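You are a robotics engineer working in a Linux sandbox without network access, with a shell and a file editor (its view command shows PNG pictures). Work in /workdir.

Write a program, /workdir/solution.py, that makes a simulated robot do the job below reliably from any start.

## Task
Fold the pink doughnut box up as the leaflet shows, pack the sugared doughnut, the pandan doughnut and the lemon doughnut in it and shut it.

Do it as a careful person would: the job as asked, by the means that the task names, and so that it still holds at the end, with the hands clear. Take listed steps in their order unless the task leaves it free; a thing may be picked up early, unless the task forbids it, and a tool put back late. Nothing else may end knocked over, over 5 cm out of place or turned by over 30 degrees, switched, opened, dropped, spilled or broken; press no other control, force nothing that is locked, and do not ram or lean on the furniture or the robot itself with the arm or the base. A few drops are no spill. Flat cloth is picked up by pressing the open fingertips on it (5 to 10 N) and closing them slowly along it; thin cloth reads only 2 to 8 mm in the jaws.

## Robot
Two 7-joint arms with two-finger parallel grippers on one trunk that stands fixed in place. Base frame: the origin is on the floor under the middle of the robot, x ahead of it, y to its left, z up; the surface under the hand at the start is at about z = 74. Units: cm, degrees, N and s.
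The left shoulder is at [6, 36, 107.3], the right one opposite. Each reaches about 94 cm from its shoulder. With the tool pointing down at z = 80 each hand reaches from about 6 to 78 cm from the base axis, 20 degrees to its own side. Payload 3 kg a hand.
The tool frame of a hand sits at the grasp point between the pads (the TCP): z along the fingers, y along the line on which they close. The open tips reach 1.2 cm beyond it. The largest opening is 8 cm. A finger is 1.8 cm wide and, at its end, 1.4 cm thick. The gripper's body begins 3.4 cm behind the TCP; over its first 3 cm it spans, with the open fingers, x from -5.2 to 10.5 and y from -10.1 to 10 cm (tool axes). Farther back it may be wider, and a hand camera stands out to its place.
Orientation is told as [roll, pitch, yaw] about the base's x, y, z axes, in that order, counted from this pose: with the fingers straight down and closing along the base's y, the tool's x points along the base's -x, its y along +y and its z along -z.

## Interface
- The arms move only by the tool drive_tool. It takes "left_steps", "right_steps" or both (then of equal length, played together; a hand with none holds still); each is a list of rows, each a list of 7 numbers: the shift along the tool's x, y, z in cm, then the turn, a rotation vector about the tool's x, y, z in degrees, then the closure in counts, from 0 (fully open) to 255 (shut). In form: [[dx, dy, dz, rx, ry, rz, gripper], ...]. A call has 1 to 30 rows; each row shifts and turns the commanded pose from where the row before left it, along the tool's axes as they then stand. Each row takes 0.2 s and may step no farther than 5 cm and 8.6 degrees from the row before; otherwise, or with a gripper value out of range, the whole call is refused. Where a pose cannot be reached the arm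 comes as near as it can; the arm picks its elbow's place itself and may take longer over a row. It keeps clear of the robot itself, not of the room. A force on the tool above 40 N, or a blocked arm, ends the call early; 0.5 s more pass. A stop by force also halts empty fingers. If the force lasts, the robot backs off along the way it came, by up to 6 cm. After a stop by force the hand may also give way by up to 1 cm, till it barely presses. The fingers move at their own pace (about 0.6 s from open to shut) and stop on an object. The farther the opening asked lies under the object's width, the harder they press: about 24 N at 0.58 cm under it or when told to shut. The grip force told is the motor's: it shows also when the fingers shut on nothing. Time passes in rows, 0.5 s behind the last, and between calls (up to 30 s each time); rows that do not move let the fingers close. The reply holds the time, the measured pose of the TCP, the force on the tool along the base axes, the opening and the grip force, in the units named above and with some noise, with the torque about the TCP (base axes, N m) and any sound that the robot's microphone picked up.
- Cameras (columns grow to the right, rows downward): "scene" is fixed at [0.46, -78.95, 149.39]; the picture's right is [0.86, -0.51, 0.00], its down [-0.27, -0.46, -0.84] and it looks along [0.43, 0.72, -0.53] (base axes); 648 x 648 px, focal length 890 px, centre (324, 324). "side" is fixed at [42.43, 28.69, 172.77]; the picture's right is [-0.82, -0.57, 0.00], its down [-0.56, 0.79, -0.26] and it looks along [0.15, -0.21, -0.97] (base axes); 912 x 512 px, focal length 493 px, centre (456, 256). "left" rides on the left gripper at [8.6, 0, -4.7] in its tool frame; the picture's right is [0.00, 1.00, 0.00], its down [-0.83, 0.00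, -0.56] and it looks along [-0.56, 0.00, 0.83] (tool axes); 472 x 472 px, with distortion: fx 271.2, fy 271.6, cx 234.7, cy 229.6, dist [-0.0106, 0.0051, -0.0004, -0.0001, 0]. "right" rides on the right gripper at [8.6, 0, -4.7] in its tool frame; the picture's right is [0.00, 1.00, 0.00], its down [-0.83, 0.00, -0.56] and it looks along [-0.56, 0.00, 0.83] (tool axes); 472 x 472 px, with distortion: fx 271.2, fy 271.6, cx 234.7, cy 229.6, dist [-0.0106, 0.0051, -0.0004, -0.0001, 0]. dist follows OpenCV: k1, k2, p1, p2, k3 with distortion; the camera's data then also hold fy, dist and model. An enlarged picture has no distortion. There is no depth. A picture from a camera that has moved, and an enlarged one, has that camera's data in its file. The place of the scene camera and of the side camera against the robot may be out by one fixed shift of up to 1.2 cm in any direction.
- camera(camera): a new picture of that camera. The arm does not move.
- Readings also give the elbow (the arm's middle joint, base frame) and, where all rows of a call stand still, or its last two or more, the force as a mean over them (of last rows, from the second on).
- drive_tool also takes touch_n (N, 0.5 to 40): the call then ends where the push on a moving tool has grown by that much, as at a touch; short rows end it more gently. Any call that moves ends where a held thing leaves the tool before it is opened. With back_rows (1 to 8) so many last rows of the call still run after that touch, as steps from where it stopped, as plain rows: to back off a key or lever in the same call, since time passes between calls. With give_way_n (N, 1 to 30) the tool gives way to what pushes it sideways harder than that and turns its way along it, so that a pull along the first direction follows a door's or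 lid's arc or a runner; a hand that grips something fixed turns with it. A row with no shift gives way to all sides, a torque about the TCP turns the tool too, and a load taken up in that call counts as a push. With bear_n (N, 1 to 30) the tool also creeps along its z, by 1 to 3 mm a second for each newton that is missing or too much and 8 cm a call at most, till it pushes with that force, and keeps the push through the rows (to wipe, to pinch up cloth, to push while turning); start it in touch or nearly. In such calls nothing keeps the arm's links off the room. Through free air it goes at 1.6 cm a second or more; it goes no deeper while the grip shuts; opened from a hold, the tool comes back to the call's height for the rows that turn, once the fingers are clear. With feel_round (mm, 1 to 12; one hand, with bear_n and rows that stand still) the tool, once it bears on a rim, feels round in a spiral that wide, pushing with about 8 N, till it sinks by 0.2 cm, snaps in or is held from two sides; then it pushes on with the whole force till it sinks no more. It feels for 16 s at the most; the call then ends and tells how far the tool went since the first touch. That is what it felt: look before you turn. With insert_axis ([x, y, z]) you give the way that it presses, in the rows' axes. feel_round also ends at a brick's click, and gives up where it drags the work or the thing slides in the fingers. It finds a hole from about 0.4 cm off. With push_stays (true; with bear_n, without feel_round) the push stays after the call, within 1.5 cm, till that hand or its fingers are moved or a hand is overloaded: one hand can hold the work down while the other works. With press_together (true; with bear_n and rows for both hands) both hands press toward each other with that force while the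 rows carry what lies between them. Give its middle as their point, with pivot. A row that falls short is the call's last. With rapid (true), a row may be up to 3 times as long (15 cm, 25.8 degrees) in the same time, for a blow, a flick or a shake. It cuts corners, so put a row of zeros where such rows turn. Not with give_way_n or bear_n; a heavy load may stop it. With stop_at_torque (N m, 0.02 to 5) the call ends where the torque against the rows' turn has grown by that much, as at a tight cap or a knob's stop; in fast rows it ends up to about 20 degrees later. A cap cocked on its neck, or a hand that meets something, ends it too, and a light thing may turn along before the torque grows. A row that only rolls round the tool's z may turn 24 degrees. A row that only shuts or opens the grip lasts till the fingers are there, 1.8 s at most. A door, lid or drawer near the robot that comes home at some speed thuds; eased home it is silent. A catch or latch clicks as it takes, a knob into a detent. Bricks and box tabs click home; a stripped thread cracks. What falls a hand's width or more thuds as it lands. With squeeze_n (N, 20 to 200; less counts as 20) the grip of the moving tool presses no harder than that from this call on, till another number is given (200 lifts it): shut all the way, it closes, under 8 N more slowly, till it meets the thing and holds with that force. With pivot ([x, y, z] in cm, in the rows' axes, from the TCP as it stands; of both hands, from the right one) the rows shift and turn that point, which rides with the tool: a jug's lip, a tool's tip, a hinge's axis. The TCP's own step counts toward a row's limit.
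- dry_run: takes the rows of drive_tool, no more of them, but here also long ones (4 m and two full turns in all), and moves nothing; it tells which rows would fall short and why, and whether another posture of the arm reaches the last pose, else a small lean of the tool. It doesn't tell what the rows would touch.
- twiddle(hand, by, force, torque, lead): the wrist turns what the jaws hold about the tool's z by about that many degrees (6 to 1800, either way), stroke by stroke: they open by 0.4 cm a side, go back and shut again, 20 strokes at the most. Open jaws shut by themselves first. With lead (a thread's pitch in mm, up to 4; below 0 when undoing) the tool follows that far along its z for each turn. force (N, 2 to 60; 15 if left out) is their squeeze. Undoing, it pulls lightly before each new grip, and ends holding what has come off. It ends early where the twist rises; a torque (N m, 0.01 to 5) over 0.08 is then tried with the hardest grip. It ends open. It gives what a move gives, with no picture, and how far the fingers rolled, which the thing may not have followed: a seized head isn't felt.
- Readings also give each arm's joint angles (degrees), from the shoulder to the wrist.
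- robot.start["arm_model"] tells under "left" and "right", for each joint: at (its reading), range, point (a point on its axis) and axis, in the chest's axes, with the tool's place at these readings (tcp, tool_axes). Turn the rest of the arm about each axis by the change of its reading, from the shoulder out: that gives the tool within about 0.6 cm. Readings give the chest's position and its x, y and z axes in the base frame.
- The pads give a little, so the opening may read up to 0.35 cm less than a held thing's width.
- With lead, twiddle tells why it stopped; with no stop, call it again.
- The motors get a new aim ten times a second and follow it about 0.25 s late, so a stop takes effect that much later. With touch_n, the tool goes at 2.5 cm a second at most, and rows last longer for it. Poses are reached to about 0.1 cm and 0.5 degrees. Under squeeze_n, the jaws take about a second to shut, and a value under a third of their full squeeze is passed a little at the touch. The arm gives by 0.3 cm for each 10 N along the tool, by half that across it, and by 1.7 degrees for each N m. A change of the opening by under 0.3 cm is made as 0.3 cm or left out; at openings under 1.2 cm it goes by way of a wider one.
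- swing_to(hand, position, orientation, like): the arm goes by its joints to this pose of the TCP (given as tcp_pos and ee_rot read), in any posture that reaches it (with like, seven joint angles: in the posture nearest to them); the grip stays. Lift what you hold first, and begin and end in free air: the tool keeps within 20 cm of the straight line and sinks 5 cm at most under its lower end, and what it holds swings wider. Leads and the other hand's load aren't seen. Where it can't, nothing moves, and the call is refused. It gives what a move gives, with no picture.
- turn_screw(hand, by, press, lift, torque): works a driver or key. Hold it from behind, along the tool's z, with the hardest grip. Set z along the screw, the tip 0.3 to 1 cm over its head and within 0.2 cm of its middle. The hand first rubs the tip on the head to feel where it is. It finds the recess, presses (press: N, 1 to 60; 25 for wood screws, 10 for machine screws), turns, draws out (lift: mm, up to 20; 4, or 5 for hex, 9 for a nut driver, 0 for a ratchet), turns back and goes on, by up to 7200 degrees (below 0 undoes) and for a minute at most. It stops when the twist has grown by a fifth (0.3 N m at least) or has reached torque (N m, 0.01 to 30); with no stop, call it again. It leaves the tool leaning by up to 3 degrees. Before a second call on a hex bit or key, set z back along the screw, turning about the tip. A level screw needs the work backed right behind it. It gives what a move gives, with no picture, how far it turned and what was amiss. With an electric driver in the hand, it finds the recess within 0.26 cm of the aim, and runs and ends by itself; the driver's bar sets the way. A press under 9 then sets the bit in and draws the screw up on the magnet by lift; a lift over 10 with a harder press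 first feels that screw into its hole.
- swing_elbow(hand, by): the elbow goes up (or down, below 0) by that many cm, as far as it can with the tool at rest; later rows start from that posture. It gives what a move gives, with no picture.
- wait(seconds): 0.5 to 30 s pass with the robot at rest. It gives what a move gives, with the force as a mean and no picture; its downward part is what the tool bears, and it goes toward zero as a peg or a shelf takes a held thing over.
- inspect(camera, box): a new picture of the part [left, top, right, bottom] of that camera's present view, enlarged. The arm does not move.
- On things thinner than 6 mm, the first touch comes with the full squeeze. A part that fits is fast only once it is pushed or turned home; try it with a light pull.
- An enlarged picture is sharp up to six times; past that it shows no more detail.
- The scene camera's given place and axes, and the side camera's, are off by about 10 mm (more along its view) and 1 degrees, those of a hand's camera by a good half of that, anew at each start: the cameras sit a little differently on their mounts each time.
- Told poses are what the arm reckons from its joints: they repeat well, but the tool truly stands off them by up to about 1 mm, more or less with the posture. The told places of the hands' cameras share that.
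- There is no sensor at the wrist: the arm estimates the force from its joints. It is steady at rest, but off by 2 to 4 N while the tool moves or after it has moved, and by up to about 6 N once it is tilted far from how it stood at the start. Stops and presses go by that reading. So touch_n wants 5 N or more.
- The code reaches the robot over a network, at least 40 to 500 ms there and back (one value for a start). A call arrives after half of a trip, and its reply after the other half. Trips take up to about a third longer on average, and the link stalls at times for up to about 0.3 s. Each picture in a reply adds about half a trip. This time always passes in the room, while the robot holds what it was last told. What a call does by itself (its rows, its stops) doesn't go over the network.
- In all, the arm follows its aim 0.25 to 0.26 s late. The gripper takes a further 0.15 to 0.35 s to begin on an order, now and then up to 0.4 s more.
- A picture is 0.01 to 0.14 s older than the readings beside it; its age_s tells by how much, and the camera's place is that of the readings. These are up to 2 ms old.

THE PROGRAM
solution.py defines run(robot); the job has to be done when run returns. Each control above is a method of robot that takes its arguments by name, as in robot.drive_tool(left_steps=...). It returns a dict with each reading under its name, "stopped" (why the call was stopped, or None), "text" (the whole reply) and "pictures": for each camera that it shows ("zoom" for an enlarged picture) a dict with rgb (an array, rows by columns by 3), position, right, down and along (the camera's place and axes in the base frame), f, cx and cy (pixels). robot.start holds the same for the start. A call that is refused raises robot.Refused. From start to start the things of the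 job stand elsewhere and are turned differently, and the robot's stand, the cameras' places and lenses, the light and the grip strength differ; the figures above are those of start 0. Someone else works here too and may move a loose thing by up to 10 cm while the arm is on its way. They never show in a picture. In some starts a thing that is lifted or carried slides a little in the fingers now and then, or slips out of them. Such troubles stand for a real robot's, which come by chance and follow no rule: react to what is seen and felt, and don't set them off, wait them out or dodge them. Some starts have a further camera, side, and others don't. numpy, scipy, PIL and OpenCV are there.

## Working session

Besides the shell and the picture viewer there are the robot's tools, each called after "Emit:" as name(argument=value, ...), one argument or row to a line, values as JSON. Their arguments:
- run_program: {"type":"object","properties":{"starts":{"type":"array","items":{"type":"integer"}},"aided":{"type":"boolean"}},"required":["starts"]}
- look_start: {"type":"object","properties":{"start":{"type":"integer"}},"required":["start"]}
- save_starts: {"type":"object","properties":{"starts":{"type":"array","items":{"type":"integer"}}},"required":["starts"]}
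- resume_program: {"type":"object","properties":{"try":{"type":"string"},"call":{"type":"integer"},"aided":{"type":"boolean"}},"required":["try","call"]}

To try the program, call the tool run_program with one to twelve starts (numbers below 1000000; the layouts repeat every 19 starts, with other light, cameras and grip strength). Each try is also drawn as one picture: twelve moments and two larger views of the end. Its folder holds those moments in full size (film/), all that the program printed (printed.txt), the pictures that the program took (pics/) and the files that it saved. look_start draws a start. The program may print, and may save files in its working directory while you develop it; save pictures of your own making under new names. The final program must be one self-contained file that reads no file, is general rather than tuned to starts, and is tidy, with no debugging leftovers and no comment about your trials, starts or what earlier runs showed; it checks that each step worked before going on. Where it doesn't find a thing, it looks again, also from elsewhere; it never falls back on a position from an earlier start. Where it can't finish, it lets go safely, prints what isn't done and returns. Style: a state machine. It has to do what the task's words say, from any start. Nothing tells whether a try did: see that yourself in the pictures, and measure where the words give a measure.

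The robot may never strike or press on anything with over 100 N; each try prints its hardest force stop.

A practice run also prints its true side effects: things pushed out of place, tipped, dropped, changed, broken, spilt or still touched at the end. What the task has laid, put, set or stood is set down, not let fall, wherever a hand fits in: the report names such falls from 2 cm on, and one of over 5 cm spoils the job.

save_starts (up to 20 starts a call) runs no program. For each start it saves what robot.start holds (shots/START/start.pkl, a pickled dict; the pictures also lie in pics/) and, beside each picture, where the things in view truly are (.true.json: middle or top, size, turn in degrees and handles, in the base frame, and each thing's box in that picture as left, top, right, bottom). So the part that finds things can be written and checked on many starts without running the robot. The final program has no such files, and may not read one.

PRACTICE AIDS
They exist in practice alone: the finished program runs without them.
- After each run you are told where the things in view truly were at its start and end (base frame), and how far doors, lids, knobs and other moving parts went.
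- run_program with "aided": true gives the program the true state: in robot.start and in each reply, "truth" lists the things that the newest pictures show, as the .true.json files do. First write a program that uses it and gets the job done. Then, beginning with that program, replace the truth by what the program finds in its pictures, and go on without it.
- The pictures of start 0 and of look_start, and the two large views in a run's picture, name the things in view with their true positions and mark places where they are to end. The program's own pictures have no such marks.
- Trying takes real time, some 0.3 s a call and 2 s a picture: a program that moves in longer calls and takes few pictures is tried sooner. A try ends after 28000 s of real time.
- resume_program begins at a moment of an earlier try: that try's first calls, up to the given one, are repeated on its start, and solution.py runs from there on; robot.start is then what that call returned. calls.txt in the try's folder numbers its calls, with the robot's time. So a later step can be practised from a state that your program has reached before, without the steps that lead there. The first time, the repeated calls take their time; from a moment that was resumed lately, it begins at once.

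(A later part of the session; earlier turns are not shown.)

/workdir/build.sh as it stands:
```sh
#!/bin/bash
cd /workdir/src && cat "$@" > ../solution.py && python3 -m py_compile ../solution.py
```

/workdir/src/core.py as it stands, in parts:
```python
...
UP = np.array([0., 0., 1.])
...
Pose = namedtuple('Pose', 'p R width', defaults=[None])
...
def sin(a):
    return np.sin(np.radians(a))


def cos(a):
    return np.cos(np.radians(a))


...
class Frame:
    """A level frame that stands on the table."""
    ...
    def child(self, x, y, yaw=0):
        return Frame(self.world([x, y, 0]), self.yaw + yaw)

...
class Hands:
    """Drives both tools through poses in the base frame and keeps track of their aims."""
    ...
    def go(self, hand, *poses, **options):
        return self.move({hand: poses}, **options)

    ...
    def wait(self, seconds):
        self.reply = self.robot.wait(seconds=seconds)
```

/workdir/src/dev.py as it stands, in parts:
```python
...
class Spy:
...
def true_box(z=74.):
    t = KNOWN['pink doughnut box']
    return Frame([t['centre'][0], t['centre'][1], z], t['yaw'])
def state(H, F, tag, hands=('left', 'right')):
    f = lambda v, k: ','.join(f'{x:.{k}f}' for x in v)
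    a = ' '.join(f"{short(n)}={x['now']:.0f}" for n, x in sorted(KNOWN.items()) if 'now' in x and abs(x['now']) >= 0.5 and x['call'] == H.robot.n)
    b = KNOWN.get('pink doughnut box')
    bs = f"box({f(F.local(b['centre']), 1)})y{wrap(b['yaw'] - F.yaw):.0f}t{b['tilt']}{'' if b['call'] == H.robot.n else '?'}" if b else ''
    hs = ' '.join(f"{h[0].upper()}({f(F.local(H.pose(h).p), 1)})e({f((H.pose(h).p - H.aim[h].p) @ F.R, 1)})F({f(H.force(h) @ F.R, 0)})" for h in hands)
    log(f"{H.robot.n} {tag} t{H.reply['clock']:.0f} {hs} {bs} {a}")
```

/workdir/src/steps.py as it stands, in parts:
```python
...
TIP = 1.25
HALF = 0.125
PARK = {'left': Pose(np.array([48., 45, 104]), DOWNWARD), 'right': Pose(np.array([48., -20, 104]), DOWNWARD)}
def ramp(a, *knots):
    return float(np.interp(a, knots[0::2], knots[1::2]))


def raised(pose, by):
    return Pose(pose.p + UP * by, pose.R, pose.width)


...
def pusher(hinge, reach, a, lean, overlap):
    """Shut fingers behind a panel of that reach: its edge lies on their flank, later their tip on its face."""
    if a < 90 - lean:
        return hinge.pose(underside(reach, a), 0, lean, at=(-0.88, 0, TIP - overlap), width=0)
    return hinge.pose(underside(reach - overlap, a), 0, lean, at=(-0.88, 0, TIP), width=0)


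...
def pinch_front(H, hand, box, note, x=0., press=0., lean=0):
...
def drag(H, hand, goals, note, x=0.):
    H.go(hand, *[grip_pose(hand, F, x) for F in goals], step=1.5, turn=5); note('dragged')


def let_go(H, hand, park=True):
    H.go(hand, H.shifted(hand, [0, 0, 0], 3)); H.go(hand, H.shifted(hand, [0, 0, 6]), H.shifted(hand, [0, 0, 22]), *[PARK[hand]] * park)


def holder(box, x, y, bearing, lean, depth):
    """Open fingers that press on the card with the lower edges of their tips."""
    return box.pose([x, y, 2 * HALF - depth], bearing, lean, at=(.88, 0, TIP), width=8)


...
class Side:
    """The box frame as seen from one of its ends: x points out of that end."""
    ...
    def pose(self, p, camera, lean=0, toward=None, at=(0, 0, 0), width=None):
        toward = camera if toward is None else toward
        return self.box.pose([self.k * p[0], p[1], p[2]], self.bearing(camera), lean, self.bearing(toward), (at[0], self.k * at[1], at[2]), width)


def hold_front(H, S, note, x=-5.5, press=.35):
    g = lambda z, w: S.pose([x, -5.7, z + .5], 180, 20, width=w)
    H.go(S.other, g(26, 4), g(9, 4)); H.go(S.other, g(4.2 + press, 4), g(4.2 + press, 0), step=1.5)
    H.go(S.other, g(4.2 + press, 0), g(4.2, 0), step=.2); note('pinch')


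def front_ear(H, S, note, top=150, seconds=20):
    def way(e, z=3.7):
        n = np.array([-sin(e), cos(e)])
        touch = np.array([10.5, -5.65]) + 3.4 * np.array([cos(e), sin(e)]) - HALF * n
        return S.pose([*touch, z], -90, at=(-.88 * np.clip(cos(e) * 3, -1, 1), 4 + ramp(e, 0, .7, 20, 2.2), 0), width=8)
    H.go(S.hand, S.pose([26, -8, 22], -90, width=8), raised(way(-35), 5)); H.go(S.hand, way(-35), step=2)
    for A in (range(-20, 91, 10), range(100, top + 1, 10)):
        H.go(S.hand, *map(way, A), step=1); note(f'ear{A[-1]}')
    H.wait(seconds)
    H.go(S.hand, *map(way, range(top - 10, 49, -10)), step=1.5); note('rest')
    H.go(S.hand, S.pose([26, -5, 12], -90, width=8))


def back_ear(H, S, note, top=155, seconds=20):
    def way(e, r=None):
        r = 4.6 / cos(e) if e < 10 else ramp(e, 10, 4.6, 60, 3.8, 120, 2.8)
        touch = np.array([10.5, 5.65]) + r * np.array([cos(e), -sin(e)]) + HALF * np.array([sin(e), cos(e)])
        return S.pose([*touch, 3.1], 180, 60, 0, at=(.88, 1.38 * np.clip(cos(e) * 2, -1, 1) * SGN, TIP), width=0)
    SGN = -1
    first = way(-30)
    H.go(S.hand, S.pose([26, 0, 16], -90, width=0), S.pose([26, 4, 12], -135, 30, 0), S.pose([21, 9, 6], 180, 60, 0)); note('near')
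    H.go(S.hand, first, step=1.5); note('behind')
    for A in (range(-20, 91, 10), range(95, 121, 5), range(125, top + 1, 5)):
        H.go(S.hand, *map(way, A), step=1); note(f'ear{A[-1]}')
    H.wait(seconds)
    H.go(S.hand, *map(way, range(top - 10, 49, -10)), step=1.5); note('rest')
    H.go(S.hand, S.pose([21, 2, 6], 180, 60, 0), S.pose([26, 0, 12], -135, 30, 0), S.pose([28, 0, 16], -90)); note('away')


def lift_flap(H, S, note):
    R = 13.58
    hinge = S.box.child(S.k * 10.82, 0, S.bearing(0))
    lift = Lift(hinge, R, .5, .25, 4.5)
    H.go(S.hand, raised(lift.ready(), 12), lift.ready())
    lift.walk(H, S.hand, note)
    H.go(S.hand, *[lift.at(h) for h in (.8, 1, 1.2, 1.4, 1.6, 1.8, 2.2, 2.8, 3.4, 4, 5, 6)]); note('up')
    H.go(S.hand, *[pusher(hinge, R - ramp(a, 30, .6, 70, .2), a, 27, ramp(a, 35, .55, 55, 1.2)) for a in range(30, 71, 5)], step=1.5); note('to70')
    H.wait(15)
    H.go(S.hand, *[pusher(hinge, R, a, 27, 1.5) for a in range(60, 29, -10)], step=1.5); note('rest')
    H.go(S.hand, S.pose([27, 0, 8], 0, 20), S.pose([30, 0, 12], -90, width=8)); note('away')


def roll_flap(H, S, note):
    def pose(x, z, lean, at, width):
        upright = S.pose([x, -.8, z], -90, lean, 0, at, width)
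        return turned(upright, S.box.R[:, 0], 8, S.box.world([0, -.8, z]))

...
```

View /workdir/start0/pics/000_scene.png

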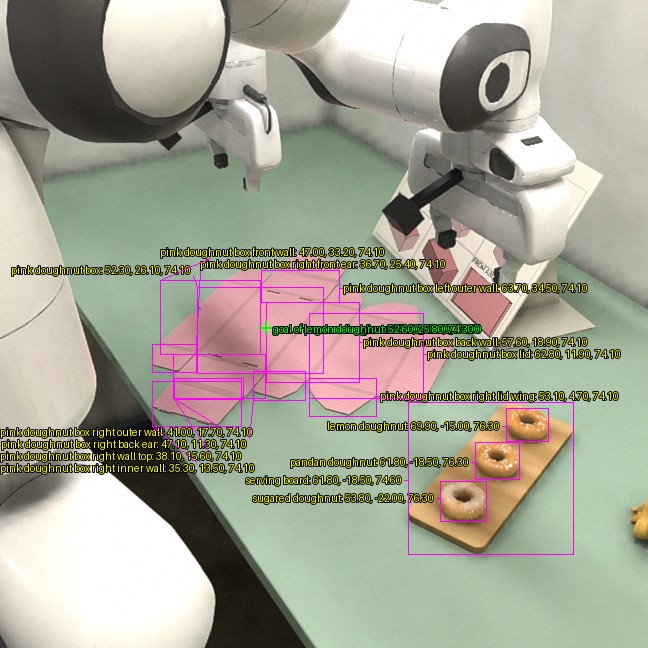

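View /workdir/runs/043_start5/film.png

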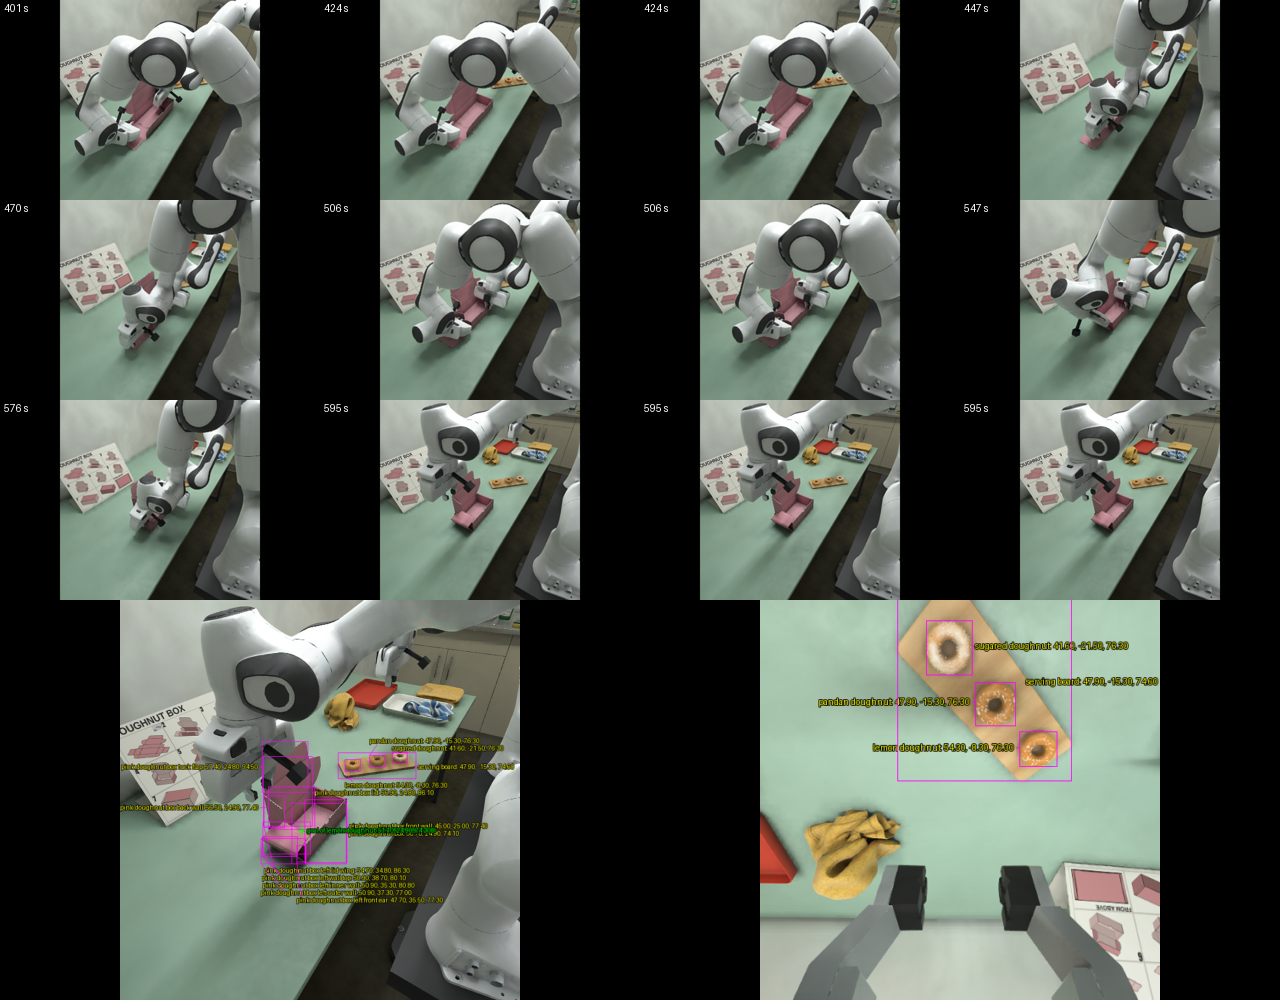

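```bash
cd /workdir && for r in 033 034 035 036 037 038 039 040; do for d in runs/${r}_*; do echo "== $d"; sed -E 's/[LR]\([^)]*\)e\([^)]*\)F/F/g' $d/log.txt | grep -E "back=|front=" | cut -c1-130 | awk 'NR%2==1' | head -12; done; done
```

```text
== runs/033_start5
12 to150 t36 F(-1,-7,19) F(-0,0,-0) box(0.0,0.0,0.2)y0t0 front=2
16 end t105 F(-1,-1,0) F(-0,-2,0) box(0.0,0.0,0.2)y0t0 front=2
25 push t136 F(-3,4,0) F(0,-4,7) box(-0.0,-0.4,0.1)y0t0 front=2 lid=0
27 walk t140 F(-2,2,1) F(0,-3,7) box(-0.0,-0.6,0.1)y0t0 back=1 front=2 lid=1
29 to40 t145 F(-2,0,1) F(-1,-2,6) box(-0.0,-0.8,0.1)y0t0 back=27 front=2 lid=15 tuck=5
31 to80 t150 F(-2,-1,1) F(-1,-2,6) box(-0.0,-0.8,0.1)y0t0 back=65 front=2 lid=19 tuck=4
== runs/034_start5
6 walk t18 F(-2,4,11) F(6,-10,2) box(0.0,0.4,0.1)y1t0 front=5
8 rest t25 F(-2,4,11) F(-0,-1,-0) box(0.0,0.7,0.1)y2t0 front=26
14 back t99 F(-2,4,15) F(0,2,-2) box(0.3,0.9,0.2)y4t0 front=83 LfrontE=-1 RfrontE=-1
== runs/035_start5
14 back t99 F(-2,3,15) F(0,2,-1) box(0.1,0.5,0.2)y1t0 front=85 LfrontE=-1 RfrontE=-1
24 push t132 F(-6,10,-0) F(-0,-9,20) box(0.0,0.0,0.2)y1t0 front=85 RfrontE=-1 Rinner=0 Rtop=-0
26 up t139 F(-1,3,-1) F(1,-10,20) box(0.1,-0.3,0.2)y2t0 back=16 front=85 lid=14 RfrontE=-1 Rinner=1 Rtop=-1 tuck=5
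28 top t151 F(-4,2,8) F(1,-8,20) box(0.1,-0.3,0.1)y2t0 back=137 front=85 LbackE=-2 lid=1 RbackE=-2 RfrontE=-1 Rinner=1 Rtop=-1
33 end t228 F(-2,-2,1) F(0,2,1) box(0.1,-0.4,0.1)y2t0 back=80 LbackE=-1 lid=1 RfrontE=-1 tuck=1
== runs/036_start5
== runs/037_start5
0 start t228 F(-2,-2,1) F(1,2,1) box(0.0,0.0,0.1)y0t0 back=80 LbackE=-1 lid=1 RfrontE=-1 tuck=1
3 dragged t237 F(-4,-0,-0) F(0,1,-1) box(3.9,10.6,0.2)y-47t0 back=74 front=90 LbackE=-1 LfrontE=-1 lid=0 RbackE=-1 RfrontE=-1
8 pinch t251 F(-1,-4,8) F(0,-0,-3) box(0.0,0.0,0.1)y0t0 back=72 front=90 LbackE=-1 LfrontE=-1 RfrontE=-1
12 ear150 t261 F(-2,-3,8) F(4,1,-2) box(-0.1,0.1,0.2)y1t0 back=72 front=90 LbackE=-1 LfrontE=-1 RbackE=-1 RfrontE=159
16 near t290 F(-3,-3,9) F(1,1,-1) box(-0.1,0.1,0.1)y0t0 back=72 front=90 LbackE=-1 LfrontE=-1 RbackE=-1
18 ear90 t296 F(-3,-3,8) F(3,2,2) box(-0.1,0.0,0.1)y0t0 back=87 front=90 LbackE=-1 LfrontE=-1 RbackE=88 RfrontE=93
20 ear145 t300 F(-4,-3,9) F(3,-0,2) box(-0.1,0.0,0.1)y0t0 back=80 front=90 LbackE=-1 LfrontE=-1 RbackE=133 RfrontE=93
23 away t327 F(-2,-2,8) F(2,-2,0) box(-0.1,0.1,0.2)y0t0 back=76 front=90 LbackE=-1 LfrontE=-1 RfrontE=93
== runs/038_start5
3 push t341 F(8,2,4) box(-0.1,0.0,0.2)y1t0 back=76 front=90 LbackE=-1 LfrontE=-1 RbackE=78 RfrontE=93
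5 up t347 F(4,-0,-1) box(-0.2,0.0,0.1)y1t0 back=76 front=90 LbackE=-1 LfrontE=-1 RbackE=78 RfrontE=93 Rinner=11 Router=18 Rtop=12
7 to95 t352 F(2,-0,-0) box(-0.1,0.0,0.2)y1t0 back=74 front=90 LfrontE=-1 RbackE=91 RfrontE=93 Rinner=6 Router=90 Rtop=7
10 away t368 F(0,1,0) box(0.0,0.0,0.1)y1t0 back=74 front=90 LbackE=-1 LfrontE=-1 RfrontE=93 Rinner=1 Rtop=1
13 to140 t377 F(3,-0,3) box(0.0,0.0,0.1)y1t0 back=73 front=90 LfrontE=-1 RbackE=93 RfrontE=93 Rinner=14 Router=90 Rtop=36
15 to200 t380 F(0,2,6) box(0.0,0.0,0.1)y1t0 back=74 front=90 LfrontE=-1 RbackE=98 RfrontE=93 Rinner=48 Router=90 Rtop=59
17 clamp3.6 t386 F(2,-0,4) box(-0.1,0.0,0.1)y1t0 back=74 front=90 LfrontE=-1 RbackE=93 RfrontE=93 Rinner=95 Router=90 Rtop=44
== runs/039_start5
1 clamp3.6 3.69 t388 F(3,-2,14) box(0.0,0.0,0.1)y0t0 back=74 front=90 LbackE=-1 LfrontE=-1 RbackE=92 RfrontE=93 Rinner=105 Router=
3 clamp1.8 2.85 t391 F(-5,-1,11) box(0.1,-0.0,0.1)y0t0 back=75 front=90 LbackE=-1 LfrontE=-1 RbackE=89 RfrontE=93 Rinner=114 Route
7 shut 2.01 t398 F(-4,-2,8) box(0.3,-0.0,0.1)y-1t0 back=77 front=90 LbackE=-1 LfrontE=-1 RbackE=89 RfrontE=92 Rinner=116 Router=90
10 away t404 F(0,-1,-1) box(0.2,-0.1,0.2)y-1t0 back=78 front=90 LbackE=-1 LfrontE=-1 RfrontE=91 Rinner=69 Router=52 Rtop=31
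== runs/040_start5
5 ear held t342 F(-2,-2,0) F(1,-2,-2) box(0.1,0.2,0.2)y2t0 back=87 front=84 LbackE=-2 LfrontE=-1 lid=1
9 walk t355 F(6,-2,-1) box(-0.4,0.1,0.2)y0t0 back=87 LfrontE=-1 RbackE=78 RfrontE=93 Rinner=1 Rtop=1
36 clamp1.5 2.88 t431 F(-3,-0,-0) box(-1.6,-1.8,0.2)y-7t0 back=87 LbackE=6 Louter=0 RbackE=89 RfrontE=89 Rinner=95 Rwing=-4 Router
39 shut 1.08 t439 F(-7,14,36) box(-1.2,-2.0,0.1)y-6t0 back=87 LbackE=4 Louter=1 RbackE=90 RfrontE=90 Rinner=118 Rwing=-2 Router=90
```

```bash
cd /workdir && cut -c1-210 runs/035_start5/log.txt; grep -l "146" runs/*/solution.py | head; grep -h -E "top|to14|end" runs/02[6-9]*/log.txt runs/03[0-2]*/log.txt | grep back= | cut -c1-210 | head -20
```

```text
14 back t99 L(-3.9,9.8,1.7)e(-0.1,0.4,0.7)F(-2,3,15) R(3.0,-9.4,5.5)e(-0.0,-0.1,-0.0)F(0,2,-1) box(0.1,0.5,0.2)y1t0 front=85 LfrontE=-1 RfrontE=-1
22 hold t127 L(4.3,31.1,3.8)e(-0.1,-0.0,0.1)F(-1,-1,1) R(19.7,0.0,1.8)e(-0.0,0.0,0.8)F(-1,-9,20) box(-0.0,0.1,0.2)y1t0 front=85 RfrontE=-1
24 push t132 L(4.2,29.9,1.3)e(-0.2,0.3,0.1)F(-6,10,-0) R(19.7,0.0,1.8)e(-0.0,0.0,0.8)F(-0,-9,20) box(0.0,0.0,0.2)y1t0 front=85 RfrontE=-1 Rinner=0 Rtop=-0
25 walk t135 L(4.6,29.8,1.8)e(-0.4,0.4,0.1)F(-8,11,1) R(19.8,0.0,1.8)e(0.0,0.0,0.7)F(0,-10,21) box(0.1,-0.1,0.2)y1t0 back=1 front=85 lid=2 RfrontE=-1 Rinner=1 Rtop=-1
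26 up t139 L(4.5,27.1,10.6)e(-0.0,-0.0,0.1)F(-1,3,-1) R(19.8,0.0,1.8)e(0.1,0.0,0.8)F(1,-10,20) box(0.1,-0.3,0.2)y2t0 back=16 front=85 lid=14 RfrontE=-1 Rinner=1 Rtop=-1 tuck=5
27 to75 t144 L(3.0,12.3,20.4)e(-0.0,-0.1,0.1)F(-2,2,-0) R(19.8,0.0,1.8)e(0.1,0.0,0.8)F(1,-8,20) box(0.1,-0.3,0.2)y2t0 back=68 front=85 lid=9 RfrontE=-1 Rinner=1 Rtop=-0 tuck=3
28 top t151 L(-0.9,2.7,4.9)e(0.1,0.1,0.3)F(-4,2,8) R(19.8,0.1,1.8)e(0.1,0.1,0.7)F(1,-8,20) box(0.1,-0.3,0.1)y2t0 back=137 front=85 LbackE=-2 lid=1 RbackE=-2 RfrontE=-1 Rinner=1 Rtop=-1
31 rest t217 L(3.9,13.9,19.7)e(0.0,-0.1,0.1)F(-1,-0,0) R(19.8,0.1,1.8)e(0.1,0.1,0.7)F(0,-5,19) box(0.1,-0.3,0.2)y2t0 back=80 front=84 lid=1 RbackE=-1 RfrontE=-1 Rinner=1 tuck=1
33 end t228 L(-12.8,22.5,34.0)e(0.0,-0.1,0.0)F(-2,-2,1) R(33.1,-23.5,29.9)e(-0.0,-0.1,-0.1)F(0,2,1) box(0.1,-0.4,0.1)y2t0 back=80 LbackE=-1 lid=1 RfrontE=-1 tuck=1
41 pinch t251 L(-4.9,-5.7,4.6)e(0.1,0.0,0.4)F(-2,-5,10) R(44.5,-1.0,29.9)e(0.1,-0.1,-0.1)F(-1,-1,-2) box(-0.1,0.0,0.1)y0t0 back=72 front=90 LbackE=-1 LfrontE=-1 RfrontE=-1
   ! 42 right hand out of reach, approached as far as the arm can: row 8 (row 8: the arm would meet the other arm; short by 3.6 cm and 0.0 degrees)
runs/032_start5/solution.py
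14 hold t223 L(2.1,27.7,7.1)e(0.1,-0.1,-0.0)F(-2,-0,-2) R(21.1,0.2,1.7)e(0.1,0.2,0.5)F(-2,-4,13) box(-0.0,-1.0,0.8)y1t2 back=11 front=89 lid=8 RfrontE=-29 Rinner=2 Router=-1 Rtop=1 tuck=2
38 to75 t171 L(-0.9,12.4,20.6)e(0.0,-0.0,0.1)F(-1,1,-2) R(20.3,-0.0,1.6)e(-0.1,-0.0,0.5)F(-2,-1,12) box(-0.1,-2.8,0.2)y3t0 back=48 front=81 lid=28 RfrontE=-1 Rinner=1 Router=-2 Rtop=0 tuck=2
49 end t291 L(-12.7,22.5,34.1)e(0.0,-0.0,0.1)F(-2,-0,1) R(33.2,-23.5,29.9)e(-0.1,-0.1,-0.1)F(0,-0,1) box(-0.1,-4.0,0.2)y6t0 back=72 lid=18 RfrontE=-1 tuck=1
4 to120 t305 L(-1.1,1.0,11.4)e(-0.1,-0.1,0.1)F(-3,1,1) R(20.0,0.2,1.8)e(0.3,0.2,0.7)F(-3,-5,20) box(0.0,0.0,0.2)y0t0 back=109 front=81 lid=23 RfrontE=-1 Rinner=1 Rtop=-1 tuck=1
5 to134 t308 L(-1.1,3.1,5.1)e(-0.1,-0.1,0.1)F(-1,-0,3) R(20.0,0.2,1.8)e(0.3,0.2,0.7)F(-2,-5,19) box(-0.1,0.1,0.1)y0t0 back=134 front=80 lid=16 RfrontE=-1 Rinner=1 Rtop=-0
6 to146 t310 L(-1.1,2.5,4.7)e(-0.1,0.1,0.5)F(-4,5,12) R(20.0,0.2,1.8)e(0.3,0.2,0.7)F(-2,-5,19) box(0.0,0.0,0.1)y0t0 back=141 front=80 LbackE=-7 lid=16 RbackE=-7 RfrontE=-1 Rinner=1 Rtop=-0
12 end t387 L(-9.8,27.7,34.0)e(-0.0,0.1,-0.0)F(-2,-1,1) R(31.1,-22.9,30.0)e(-0.0,0.0,-0.0)F(-1,-1,1) box(0.1,-0.1,0.2)y0t0 back=87 LbackE=-1 lid=16 RfrontE=-1 tuck=0
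```

```bash
cd /workdir && sed -n '20,36p' runs/035_start5/calls.txt | cut -c1-120; cat > src/exp.py <<'EOF'

def run(robot):
    H = Hands(Spy(robot)); box = true_box()
    note = lambda tag: state(H, box, tag)
    R = 23.35
    H.closure['left'] = 255
    hinge = lambda a: box.child(ramp(a, 66, 4.5, 100, -1), 5.65, 90)
    lean = lambda a: ramp(a, 120, 27, 140, 18)
    way = lambda a: pusher(hinge(a), R, a, lean(a), R - ramp(a, 95, 20, 110, 17, 120, 12, 128, 8, 134, 5.5))
    H.aim['right'] = Pose(H.aim['right'].p - UP * .7, H.aim['right'].R)
    H.go('left', *map(way, [*range(80, 96, 5), *range(100, 121, 4), *range(122, 143, 2)]), step=1.5); note('142')
    for a in (146, 150, 154, 158):
        H.go('left', way(a), step=.3); H.wait(1); note(str(a))
    H.wait(30); note('held'); H.wait(30); note('held')
    H.go('left', *map(way, [*range(154, 99, -4), 90, 80, 70]), step=2.5); note('rest')
    H.wait(30); note('later')
    H.go('left', raised(way(70), 8), raised(way(70), 12), raised(PARK['left'], 4))
    hold = lambda d: holder(box, 20, 0, 0, 25, d)
    H.go('right', hold(-12), hold(-28), PARK['right']); note('end')
    pinch_front(H, 'left', box, note)
    drag(H, 'left', [Frame([46, 22, 74], -67), Frame([51, 24.5, 74], -90)], note)
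    H.wait(30); note('later')
EOF
./build.sh core.py dev.py steps.py exp.py
```

```text
20 119.4 s drive_tool
21 125.1 s drive_tool
22 127.2 s drive_tool
23 129.3 s drive_tool
24 132.3 s drive_tool
25 135.3 s drive_tool
26 139.2 s drive_tool
27 143.9 s drive_tool
28 150.8 s drive_tool
29 181.7 s wait
30 212.6 s wait
31 216.7 s drive_tool
32 221.8 s drive_tool
33 227.7 s drive_tool
34 231.1 s drive_tool
35 234.0 s drive_tool
36 237.1 s drive_tool
```

Emit:
resume_program(
  try="runs/035_start5",
  call=27,
  aided=true,
)

```text
start 5: the program crashed; ended at 275 s after 16 calls; force stops 1, the hardest at 40 N; side effects: none; picture: runs/044_start5/film.png
truly, at the start (base frame, cm): pink doughnut box middle [43.1, 25.9, 74.1], turned -90.0 degrees; sugared doughnut middle [41.5, -21.7, 76.3], turned -46.0 degrees; pink doughnut box inside top [43.5, 25.9, 74.3], turned -90.0 degrees; pandan doughnut middle [47.8, -15.5, 76.3], turned -46.0 degrees; lemon doughnut middle [54.1, -9.4, 76.3], turned -46.0 degrees; pink doughnut box front wall middle [34.2, 25.8, 74.1], turned to 0.0 degrees (shut 90.0, open 0.0); pink doughnut box back wall middle [52.0, 25.9, 74.1], turned to -0.0 degrees (shut 90.0, open 0.0); pink doughnut box left outer wall middle [43.0, 40.0, 74.1], turned to -0.0 degrees (shut 90.0, open 0.0); serving board middle [47.8, -15.5, 74.6], turned -46.0 degrees; pink doughnut box left front ear middle [34.3, 38.8, 74.1], turned to -0.0 degrees (shut 90.0, open 0.0); pink doughnut box left back ear middle [51.8, 38.9, 74.1], turned to 0.0 degrees (shut 90.0, open 0.0); pink doughnut box left wall top middle [43.0, 43.5, 74.1], turned to 0.0 degrees (shut 90.0, open 0.0); pink doughnut box right outer wall middle [43.2, 11.8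, 74.1], turned to -0.0 degrees (shut 90.0, open 0.0); pink doughnut box left inner wall middle [43.0, 47.1, 74.1], turned to 0.0 degrees (shut 90.0, open 0.0); pink doughnut box right front ear middle [34.4, 12.8, 74.1], turned to -0.0 degrees (shut 90.0, open 0.0); pink doughnut box lid middle [60.7, 25.9, 74.1], turned to -0.0 degrees (shut 90.0, open 0.0)
truly, at the end (base frame, cm): pink doughnut box middle [41.2, 19.6, 74.1], turned -43.0 degrees; sugared doughnut middle [41.5, -21.7, 76.3], turned -46.0 degrees; pink doughnut box inside top [41.5, 19.9, 74.3], turned -43.0 degrees; pandan doughnut middle [47.8, -15.5, 76.3], turned -46.0 degrees; lemon doughnut middle [54.1, -9.4, 76.3], turned -46.0 degrees; pink doughnut box tuck flap middle [44.1, 22.6, 94.5], turned to 0.2 degrees (shut 90.0, open 0.0); pink doughnut box lid middle [44.6, 23.1, 86.1], turned to 1.3 degrees (shut 90.0, open 0.0); pink doughnut box front wall middle [36.7, 14.8, 77.2], turned to 73.4 degrees (shut 90.0, open 0.0); pink doughnut box right lid wing middle [53.4, 14.8, 86.1], turned to 0.1 degrees (shut 90.0, open 0.0); pink doughnut box left lid wing middle [35.8, 31.4, 86.1], turned to 0.1 degrees (shut 90.0, open 0.0); pink doughnut box back wall middle [45.0, 23.6, 77.4], turned to 93.1 degrees (shut 90.0, open 0.0); pink doughnut box right front ear middle [46.1, 5.9, 77.1], turned to -0.7 degrees (shut 90.0, open 0.0); pink doughnut box left front ear middle [27.3, 23.8, 77.1], turned to -0.7 degrees (shut 90.0, open 0.0); pink doughnut box right back ear middle [55.1, 15.8, 77.3], turned to -31.0 degrees (shut 90.0, open 0.0); pink doughnut box left back ear middle [36.7, 33.2, 77.3], turned to -30.9 degrees (shut 90.0, open 0.0); pink doughnut box right outer wall middle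 [51.5, 9.9, 74.2], turned to 0.2 degrees (shut 90.0, open 0.0)
truly, parts that move: pink doughnut box front wall turns from 90 (shut) to 0 (open) degrees: 0 at the start, 0 to 141.9 on the way, 73.4 at the end; pink doughnut box back wall turns from 90 (shut) to 0 (open) degrees: -0 at the start, -0 to 155.3 on the way, 93.1 at the end; pink doughnut box left outer wall turns from 90 (shut) to 0 (open) degrees: -0 at the start, -0 to 0.3 on the way, 0.3 at the end; pink doughnut box left front ear turns from 90 (shut) to 0 (open) degrees: -0 at the start, -11.7 to -0 on the way, -0.7 at the end; pink doughnut box left back ear turns from 90 (shut) to 0 (open) degrees: 0 at the start, -56 to 0.1 on the way, -30.9 at the end; pink doughnut box left wall top turns from 90 (shut) to 0 (open) degrees: 0 at the start, 0 to 0 on the way, 0 at the end; pink doughnut box right outer wall turns from 90 (shut) to 0 (open) degrees: -0 at the start, -0.6 to 0.2 on the way, 0.2 at the end; pink doughnut box left inner wall turns from 90 (shut) to 0 (open) degrees: 0 at the start, 0 to 0 on the way, -0 at the end
Traceback (most recent call last):
  File "solution.py", line 413, in run
    pinch_front(H, 'left', box, note)
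    ~~~~~~~~~~~^^^^^^^^^^^^^^^^^^^^^^
  File "solution.py", line 234, in pinch_front
    H.go(hand, g(26, 4), g(9, 4))
    ~~~~^^^^^^^^^^^^^^^^^^^^^^^^^
  File "solution.py", line 127, in go
    return self.move({hand: poses}, **options)
           ~~~~~~~~~^^^^^^^^^^^^^^^^^^^^^^^^^^
  File "solution.py", line 116, in move
    raise Trouble(self.reply['stopped'] or 'a pose is out of reach')
<run_path>.Trouble: stopped in row 11 (left hand): the force on the tool passed its limit at 40 N (the readings are from after the stop); the commanded pose is now the measured one
```

```bash
cd /workdir && ./lg 220
```

```text
1 142 t151 L(-0.9,2.8,4.8)e(0.1,0.2,0.3)F(-4,3,10) R(19.7,-0.3,1.8)e(0.0,0.1,0.7)F(0,-7,19) box(0.0,0.0,0.1)y0t0 back=138 front=84 LbackE=-4 lid=1 RbackE=-4 RfrontE=-1 Rinner=1 Rtop=-1
3 146 t154 L(-0.9,2.5,4.5)e(0.1,0.1,0.2)F(-4,3,9) R(19.7,-0.3,1.8)e(0.0,0.1,0.7)F(0,-7,19) box(0.0,0.0,0.1)y0t0 back=143 front=84 LbackE=-14 lid=1 RbackE=-14 RfrontE=-1 Rinner=1 Rtop=-1
5 150 t157 L(-0.9,2.4,4.2)e(0.1,0.2,0.3)F(-5,3,11) R(19.7,-0.3,1.8)e(0.0,0.1,0.7)F(0,-7,19) box(0.0,0.0,0.1)y0t0 back=146 front=84 LbackE=-22 lid=1 RbackE=-22 RfrontE=-1 Rinner=1 Rtop=-1
7 154 t160 L(-0.9,2.2,4.0)e(0.1,0.2,0.4)F(-5,3,15) R(19.7,-0.3,1.8)e(0.0,0.1,0.7)F(1,-7,19) box(0.0,0.0,0.1)y0t0 back=149 front=84 LbackE=-29 lid=1 RbackE=-29 RfrontE=-1 Rinner=1 Rtop=-1
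9 158 t164 L(-0.9,2.0,3.7)e(0.1,0.2,0.5)F(-6,3,17) R(19.7,-0.3,1.8)e(0.0,0.1,0.7)F(1,-7,19) box(0.0,0.0,0.1)y0t0 back=152 front=80 LbackE=-43 lid=-1 RbackE=-43 RfrontE=-1 Rinner=1 Rtop=-1
10 held t194 L(-0.9,1.9,3.5)e(0.1,0.1,0.3)F(-4,1,11) R(19.7,-0.3,1.8)e(0.0,0.1,0.7)F(1,-6,19) box(0.0,0.0,0.1)y0t0 back=155 front=74 LbackE=-55 lid=-3 RbackE=-55 RfrontE=-1 Rinner=1 Rtop=-1
11 held t225 L(-0.9,1.9,3.5)e(0.1,0.1,0.2)F(-4,1,11) R(19.7,-0.3,1.8)e(0.0,0.1,0.7)F(1,-6,19) box(0.0,0.0,0.1)y0t0 back=155 front=73 LbackE=-56 lid=-3 RbackE=-56 RfrontE=-1 Rinner=1 Rtop=-1
12 rest t230 L(3.9,13.9,19.6)e(0.0,-0.0,0.0)F(-3,-1,0) R(19.7,-0.3,1.8)e(0.0,0.1,0.7)F(1,-6,19) box(0.0,0.0,0.2)y0t0 back=94 front=73 lid=1 RbackE=-31 RfrontE=-1 Rinner=1 Router=-1 tuck=1
13 later t261 L(3.9,13.9,19.6)e(0.0,-0.0,0.0)F(-3,-1,0) R(19.7,-0.3,1.8)e(0.0,0.1,0.7)F(1,-5,19) box(-0.1,0.1,0.2)y0t0 back=94 front=73 lid=1 RbackE=-31 RfrontE=-1 Rinner=1 Router=-1 tuck=1
15 end t272 L(-12.3,23.4,33.9)e(-0.1,0.0,-0.1)F(-2,-0,1) R(31.9,-24.4,29.9)e(-0.3,-0.2,-0.1)F(-2,0,0) box(0.0,0.0,0.1)y0t0 back=94 LbackE=-31 lid=1 RfrontE=-1 tuck=1
   ! 16 stopped in row 11 (left hand): the force on the tool passed its limit at 40 N (the readings are from after the stop); the commanded pose is now the measured one
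```

```bash
cd /workdir && python3 - <<'EOF'
import re
s=open('src/steps.py').read()
a=s.index('def hold_front'); b=s.index('def front_ear')
s=s[:a]+'''def hold_front(H, S, note, x=-5.5, press=.35, lean=20):
    g = lambda y, z, w: S.pose([x, y, z + lean / 40], 180, lean, width=w)
    H.go(S.other, g(-7.5, 26, 7), g(-7.5, 9, 7))
    H.go(S.other, g(-7.2, 4.2 + press, 7), g(-5.7, 4.2 + press, 5), g(-5.7, 4.2 + press, 0), step=1.5)
    if press:
        H.go(S.other, g(-5.7, 4.2 + press, 0), g(-5.7, 4.2, 0), step=.2)
    note('pinch')


'''+s[b:]
a=s.index('def back_ear'); b=s.index('def lift_flap')
s=s[:a]+'''def back_ear(H, S, note, top=155, seconds=20, erect=False):
    LEAN = 69

    def way(e):
        r = 4.4 / cos(min(e, 0) / 2) if e < 10 else ramp(e, 10, 4.4, 60, 3.9, 120, 2.8)
        touch = np.array([10.5, 5.65]) + r * np.array([cos(e), -sin(e)]) + HALF * np.array([sin(e), cos(e)])
        return S.pose([*touch, 4.1], 180, LEAN, 0, at=(.88, -1.38 * np.clip(cos(e) * 2, -1, 1), TIP), width=0)
    near = lambda x, y, z, w=0: S.pose([x, y, z], 180, LEAN, 0, width=w)
    H.go(S.hand, S.pose([26, 0, 16], -90, width=0), S.pose([26, 4, 12], -135, 35, 0), near(21, 10, 6)); note('near')
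    H.go(S.hand, way(-45), step=1.5); note('behind')
    for A in (range(-30, 91, 10), range(95, 121, 5), range(125, top + 1, 5)):
        H.go(S.hand, *map(way, A), step=1); note(f'ear{A[-1]}')
    H.wait(seconds)
    H.go(S.hand, *map(way, range(top - 10, 49, -10)), step=1.5); note('rest')
    if erect:
        H.go(S.hand, near(17, 4, 4.5, 3), near(17, 11.5, 4.5), near(10, 11.5, 4.5, 3), step=2); note('behind wall')
        H.go(S.hand, near(10, 8.3, 4.5, 3), step=.5); note('erect')
        H.go(S.hand, near(10, 10, 4.5, 3), near(21, 10, 6), step=2); note('erected')
    else:
        H.go(S.hand, near(21, 2, 6))
    H.go(S.hand, S.pose([26, 0, 12], -135, 35, 0), S.pose([28, 0, 16], -90)); note('away')


'''+s[b:]
open('src/steps.py','w').write(s)
EOF
cat > src/exp.py <<'EOF'

def run(robot):
    H = Hands(Spy(robot)); box = true_box()
    note = lambda tag: state(H, box, tag)
    R = 23.35
    H.closure['left'] = 255
    hinge = lambda a: box.child(ramp(a, 66, 4.5, 100, -1), 5.65, 90)
    lean = lambda a: ramp(a, 120, 27, 140, 18)
    way = lambda a: pusher(hinge(a), R, a, lean(a), R - ramp(a, 95, 20, 110, 17, 120, 12, 128, 8, 134, 5.5))
    H.aim['right'] = Pose(H.aim['right'].p - UP * .7, H.aim['right'].R)
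    H.go('left', *map(way, [*range(80, 96, 5), *range(100, 121, 4), *range(122, 151, 2)]), step=1.5); note('150')
    H.wait(30); note('held'); H.wait(30); note('held')
    H.go('left', *map(way, [*range(146, 99, -4), 90, 80, 70]), step=2.5); note('rest')
    H.go('left', raised(way(70), 8), raised(way(70), 12), raised(PARK['left'], 4))
    hold = lambda d: holder(box, 20, 0, 0, 25, d)
    H.go('right', hold(-12), hold(-28), PARK['right']); note('end')
    S = Side(box, 'right')
    hold_front(H, S, note, 0, 0, 0)
    H.go('left', *[Side(F, 'right').pose([0, -5.7, 4.2], 180) for F in (Frame([46, 22, 74], -67), Frame([51, 24.5, 74], -90))], step=1.5, turn=5); note('dragged')
    let_go(H, 'left', False)
    box = true_box(); S = Side(box, 'right')
    hold_front(H, S, note)
    note = lambda tag: state(H, box, tag, [S.hand])
    front_ear(H, S, note)
    back_ear(H, S, note)
    H.go('right', raised(H.aim['right'], 12))
    let_go(H, 'left')
    box = true_box(); S = Side(box, 'left')
    hold_front(H, S, note)
    front_ear(H, S, note)
    back_ear(H, S, note, erect=True)
    lift_flap(H, S, note)
    roll_flap(H, S, note)
EOF
./build.sh core.py dev.py steps.py exp.py
```

```text
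(no output)
```

Emit:
resume_program(
  try="runs/035_start5",
  call=27,
  aided=true,
)

```text
start 5: the program ran to its end; ended at 502 s after 82 calls; force stops 0; side effects: donut box front is still touched; picture: runs/045_start5/film.png
truly, at the start (base frame, cm): pink doughnut box middle [43.1, 25.9, 74.1], turned -90.0 degrees; sugared doughnut middle [41.5, -21.7, 76.3], turned -46.0 degrees; pink doughnut box inside top [43.5, 25.9, 74.3], turned -90.0 degrees; pandan doughnut middle [47.8, -15.5, 76.3], turned -46.0 degrees; lemon doughnut middle [54.1, -9.4, 76.3], turned -46.0 degrees; pink doughnut box front wall middle [34.2, 25.8, 74.1], turned to 0.0 degrees (shut 90.0, open 0.0); pink doughnut box back wall middle [52.0, 25.9, 74.1], turned to -0.0 degrees (shut 90.0, open 0.0); pink doughnut box left outer wall middle [43.0, 40.0, 74.1], turned to -0.0 degrees (shut 90.0, open 0.0); serving board middle [47.8, -15.5, 74.6], turned -46.0 degrees; pink doughnut box left front ear middle [34.3, 38.8, 74.1], turned to -0.0 degrees (shut 90.0, open 0.0); pink doughnut box left back ear middle [51.8, 38.9, 74.1], turned to 0.0 degrees (shut 90.0, open 0.0); pink doughnut box left wall top middle [43.0, 43.5, 74.1], turned to 0.0 degrees (shut 90.0, open 0.0); pink doughnut box right outer wall middle [43.2, 11.8, 74.1], turned to -0.0 degrees (shut 90.0, open 0.0); pink doughnut box left inner wall middle [43.0, 47.1, 74.1], turned to 0.0 degrees (shut 90.0, open 0.0); pink doughnut box right front ear middle [34.4, 12.8, 74.1], turned to -0.0 degrees (shut 90.0, open 0.0); pink doughnut box lid middle [60.7, 25.9, 74.1], turned to -0.0 degrees (shut 90.0, open 0.0)
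truly, at the end (base frame, cm): pink doughnut box middle [51.1, 24.7, 74.3], turned -91.0 degrees; sugared doughnut middle [41.5, -21.7, 76.3], turned -46.0 degrees; pink doughnut box inside top [51.5, 24.6, 74.4], turned -91.0 degrees; pandan doughnut middle [47.8, -15.5, 76.3], turned -46.0 degrees; lemon doughnut middle [54.1, -9.4, 76.3], turned -46.0 degrees; pink doughnut box front wall middle [45.5, 24.7, 77.5], turned to 89.9 degrees (shut 90.0, open 0.0); pink doughnut box right front ear middle [47.9, 14.3, 77.3], turned to 94.2 degrees (shut 90.0, open 0.0); pink doughnut box right back ear middle [54.4, 13.8, 77.4], turned to 82.9 degrees (shut 90.0, open 0.0); pink doughnut box right outer wall middle [51.0, 10.6, 74.2], turned to 1.0 degrees (shut 90.0, open 0.0); pink doughnut box back wall middle [57.0, 24.6, 77.6], turned to 85.9 degrees (shut 90.0, open 0.0); pink doughnut box left wall top middle [51.3, 39.3, 79.9], turned to 58.3 degrees (shut 90.0, open 0.0); pink doughnut box left inner wall middle [51.2, 36.1, 81.2], turned to 52.3 degrees (shut 90.0, open 0.0); pink doughnut box lid middle [57.6, 24.4, 86.3], turned to 0.2 degrees (shut 90.0, open 0.0); pink doughnut box right lid wing middle [57.5, 12.3, 86.1], turned to 0.1 degrees (shut 90.0, open 0.0); pink doughnut box left lid wing middle [57.7, 36.5, 86.4], turned to 0.1 degrees (shut 90.0, open 0.0); pink doughnut box left front ear middle [48.1, 35.2, 77.6], turned to 89.0 degrees (shut 90.0, open 0.0)
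truly, parts that move: pink doughnut box front wall turns from 90 (shut) to 0 (open) degrees: 0 at the start, 0 to 90.2 on the way, 89.9 at the end; pink doughnut box back wall turns from 90 (shut) to 0 (open) degrees: -0 at the start, -0 to 146.9 on the way, 85.9 at the end; pink doughnut box left outer wall turns from 90 (shut) to 0 (open) degrees: -0 at the start, -0 to 90.4 on the way, 89.1 at the end; pink doughnut box left front ear turns from 90 (shut) to 0 (open) degrees: -0 at the start, -0.7 to 153.1 on the way, 89 at the end; pink doughnut box left back ear turns from 90 (shut) to 0 (open) degrees: 0 at the start, -26 to 142.2 on the way, 89.4 at the end; pink doughnut box left wall top turns from 90 (shut) to 0 (open) degrees: 0 at the start, 0 to 99 on the way, 58.3 at the end; pink doughnut box right outer wall turns from 90 (shut) to 0 (open) degrees: -0 at the start, -0.6 to 1 on the way, 1 at the end; pink doughnut box left inner wall turns from 90 (shut) to 0 (open) degrees: 0 at the start, 0 to 91.9 on the way, 52.3 at the end
```

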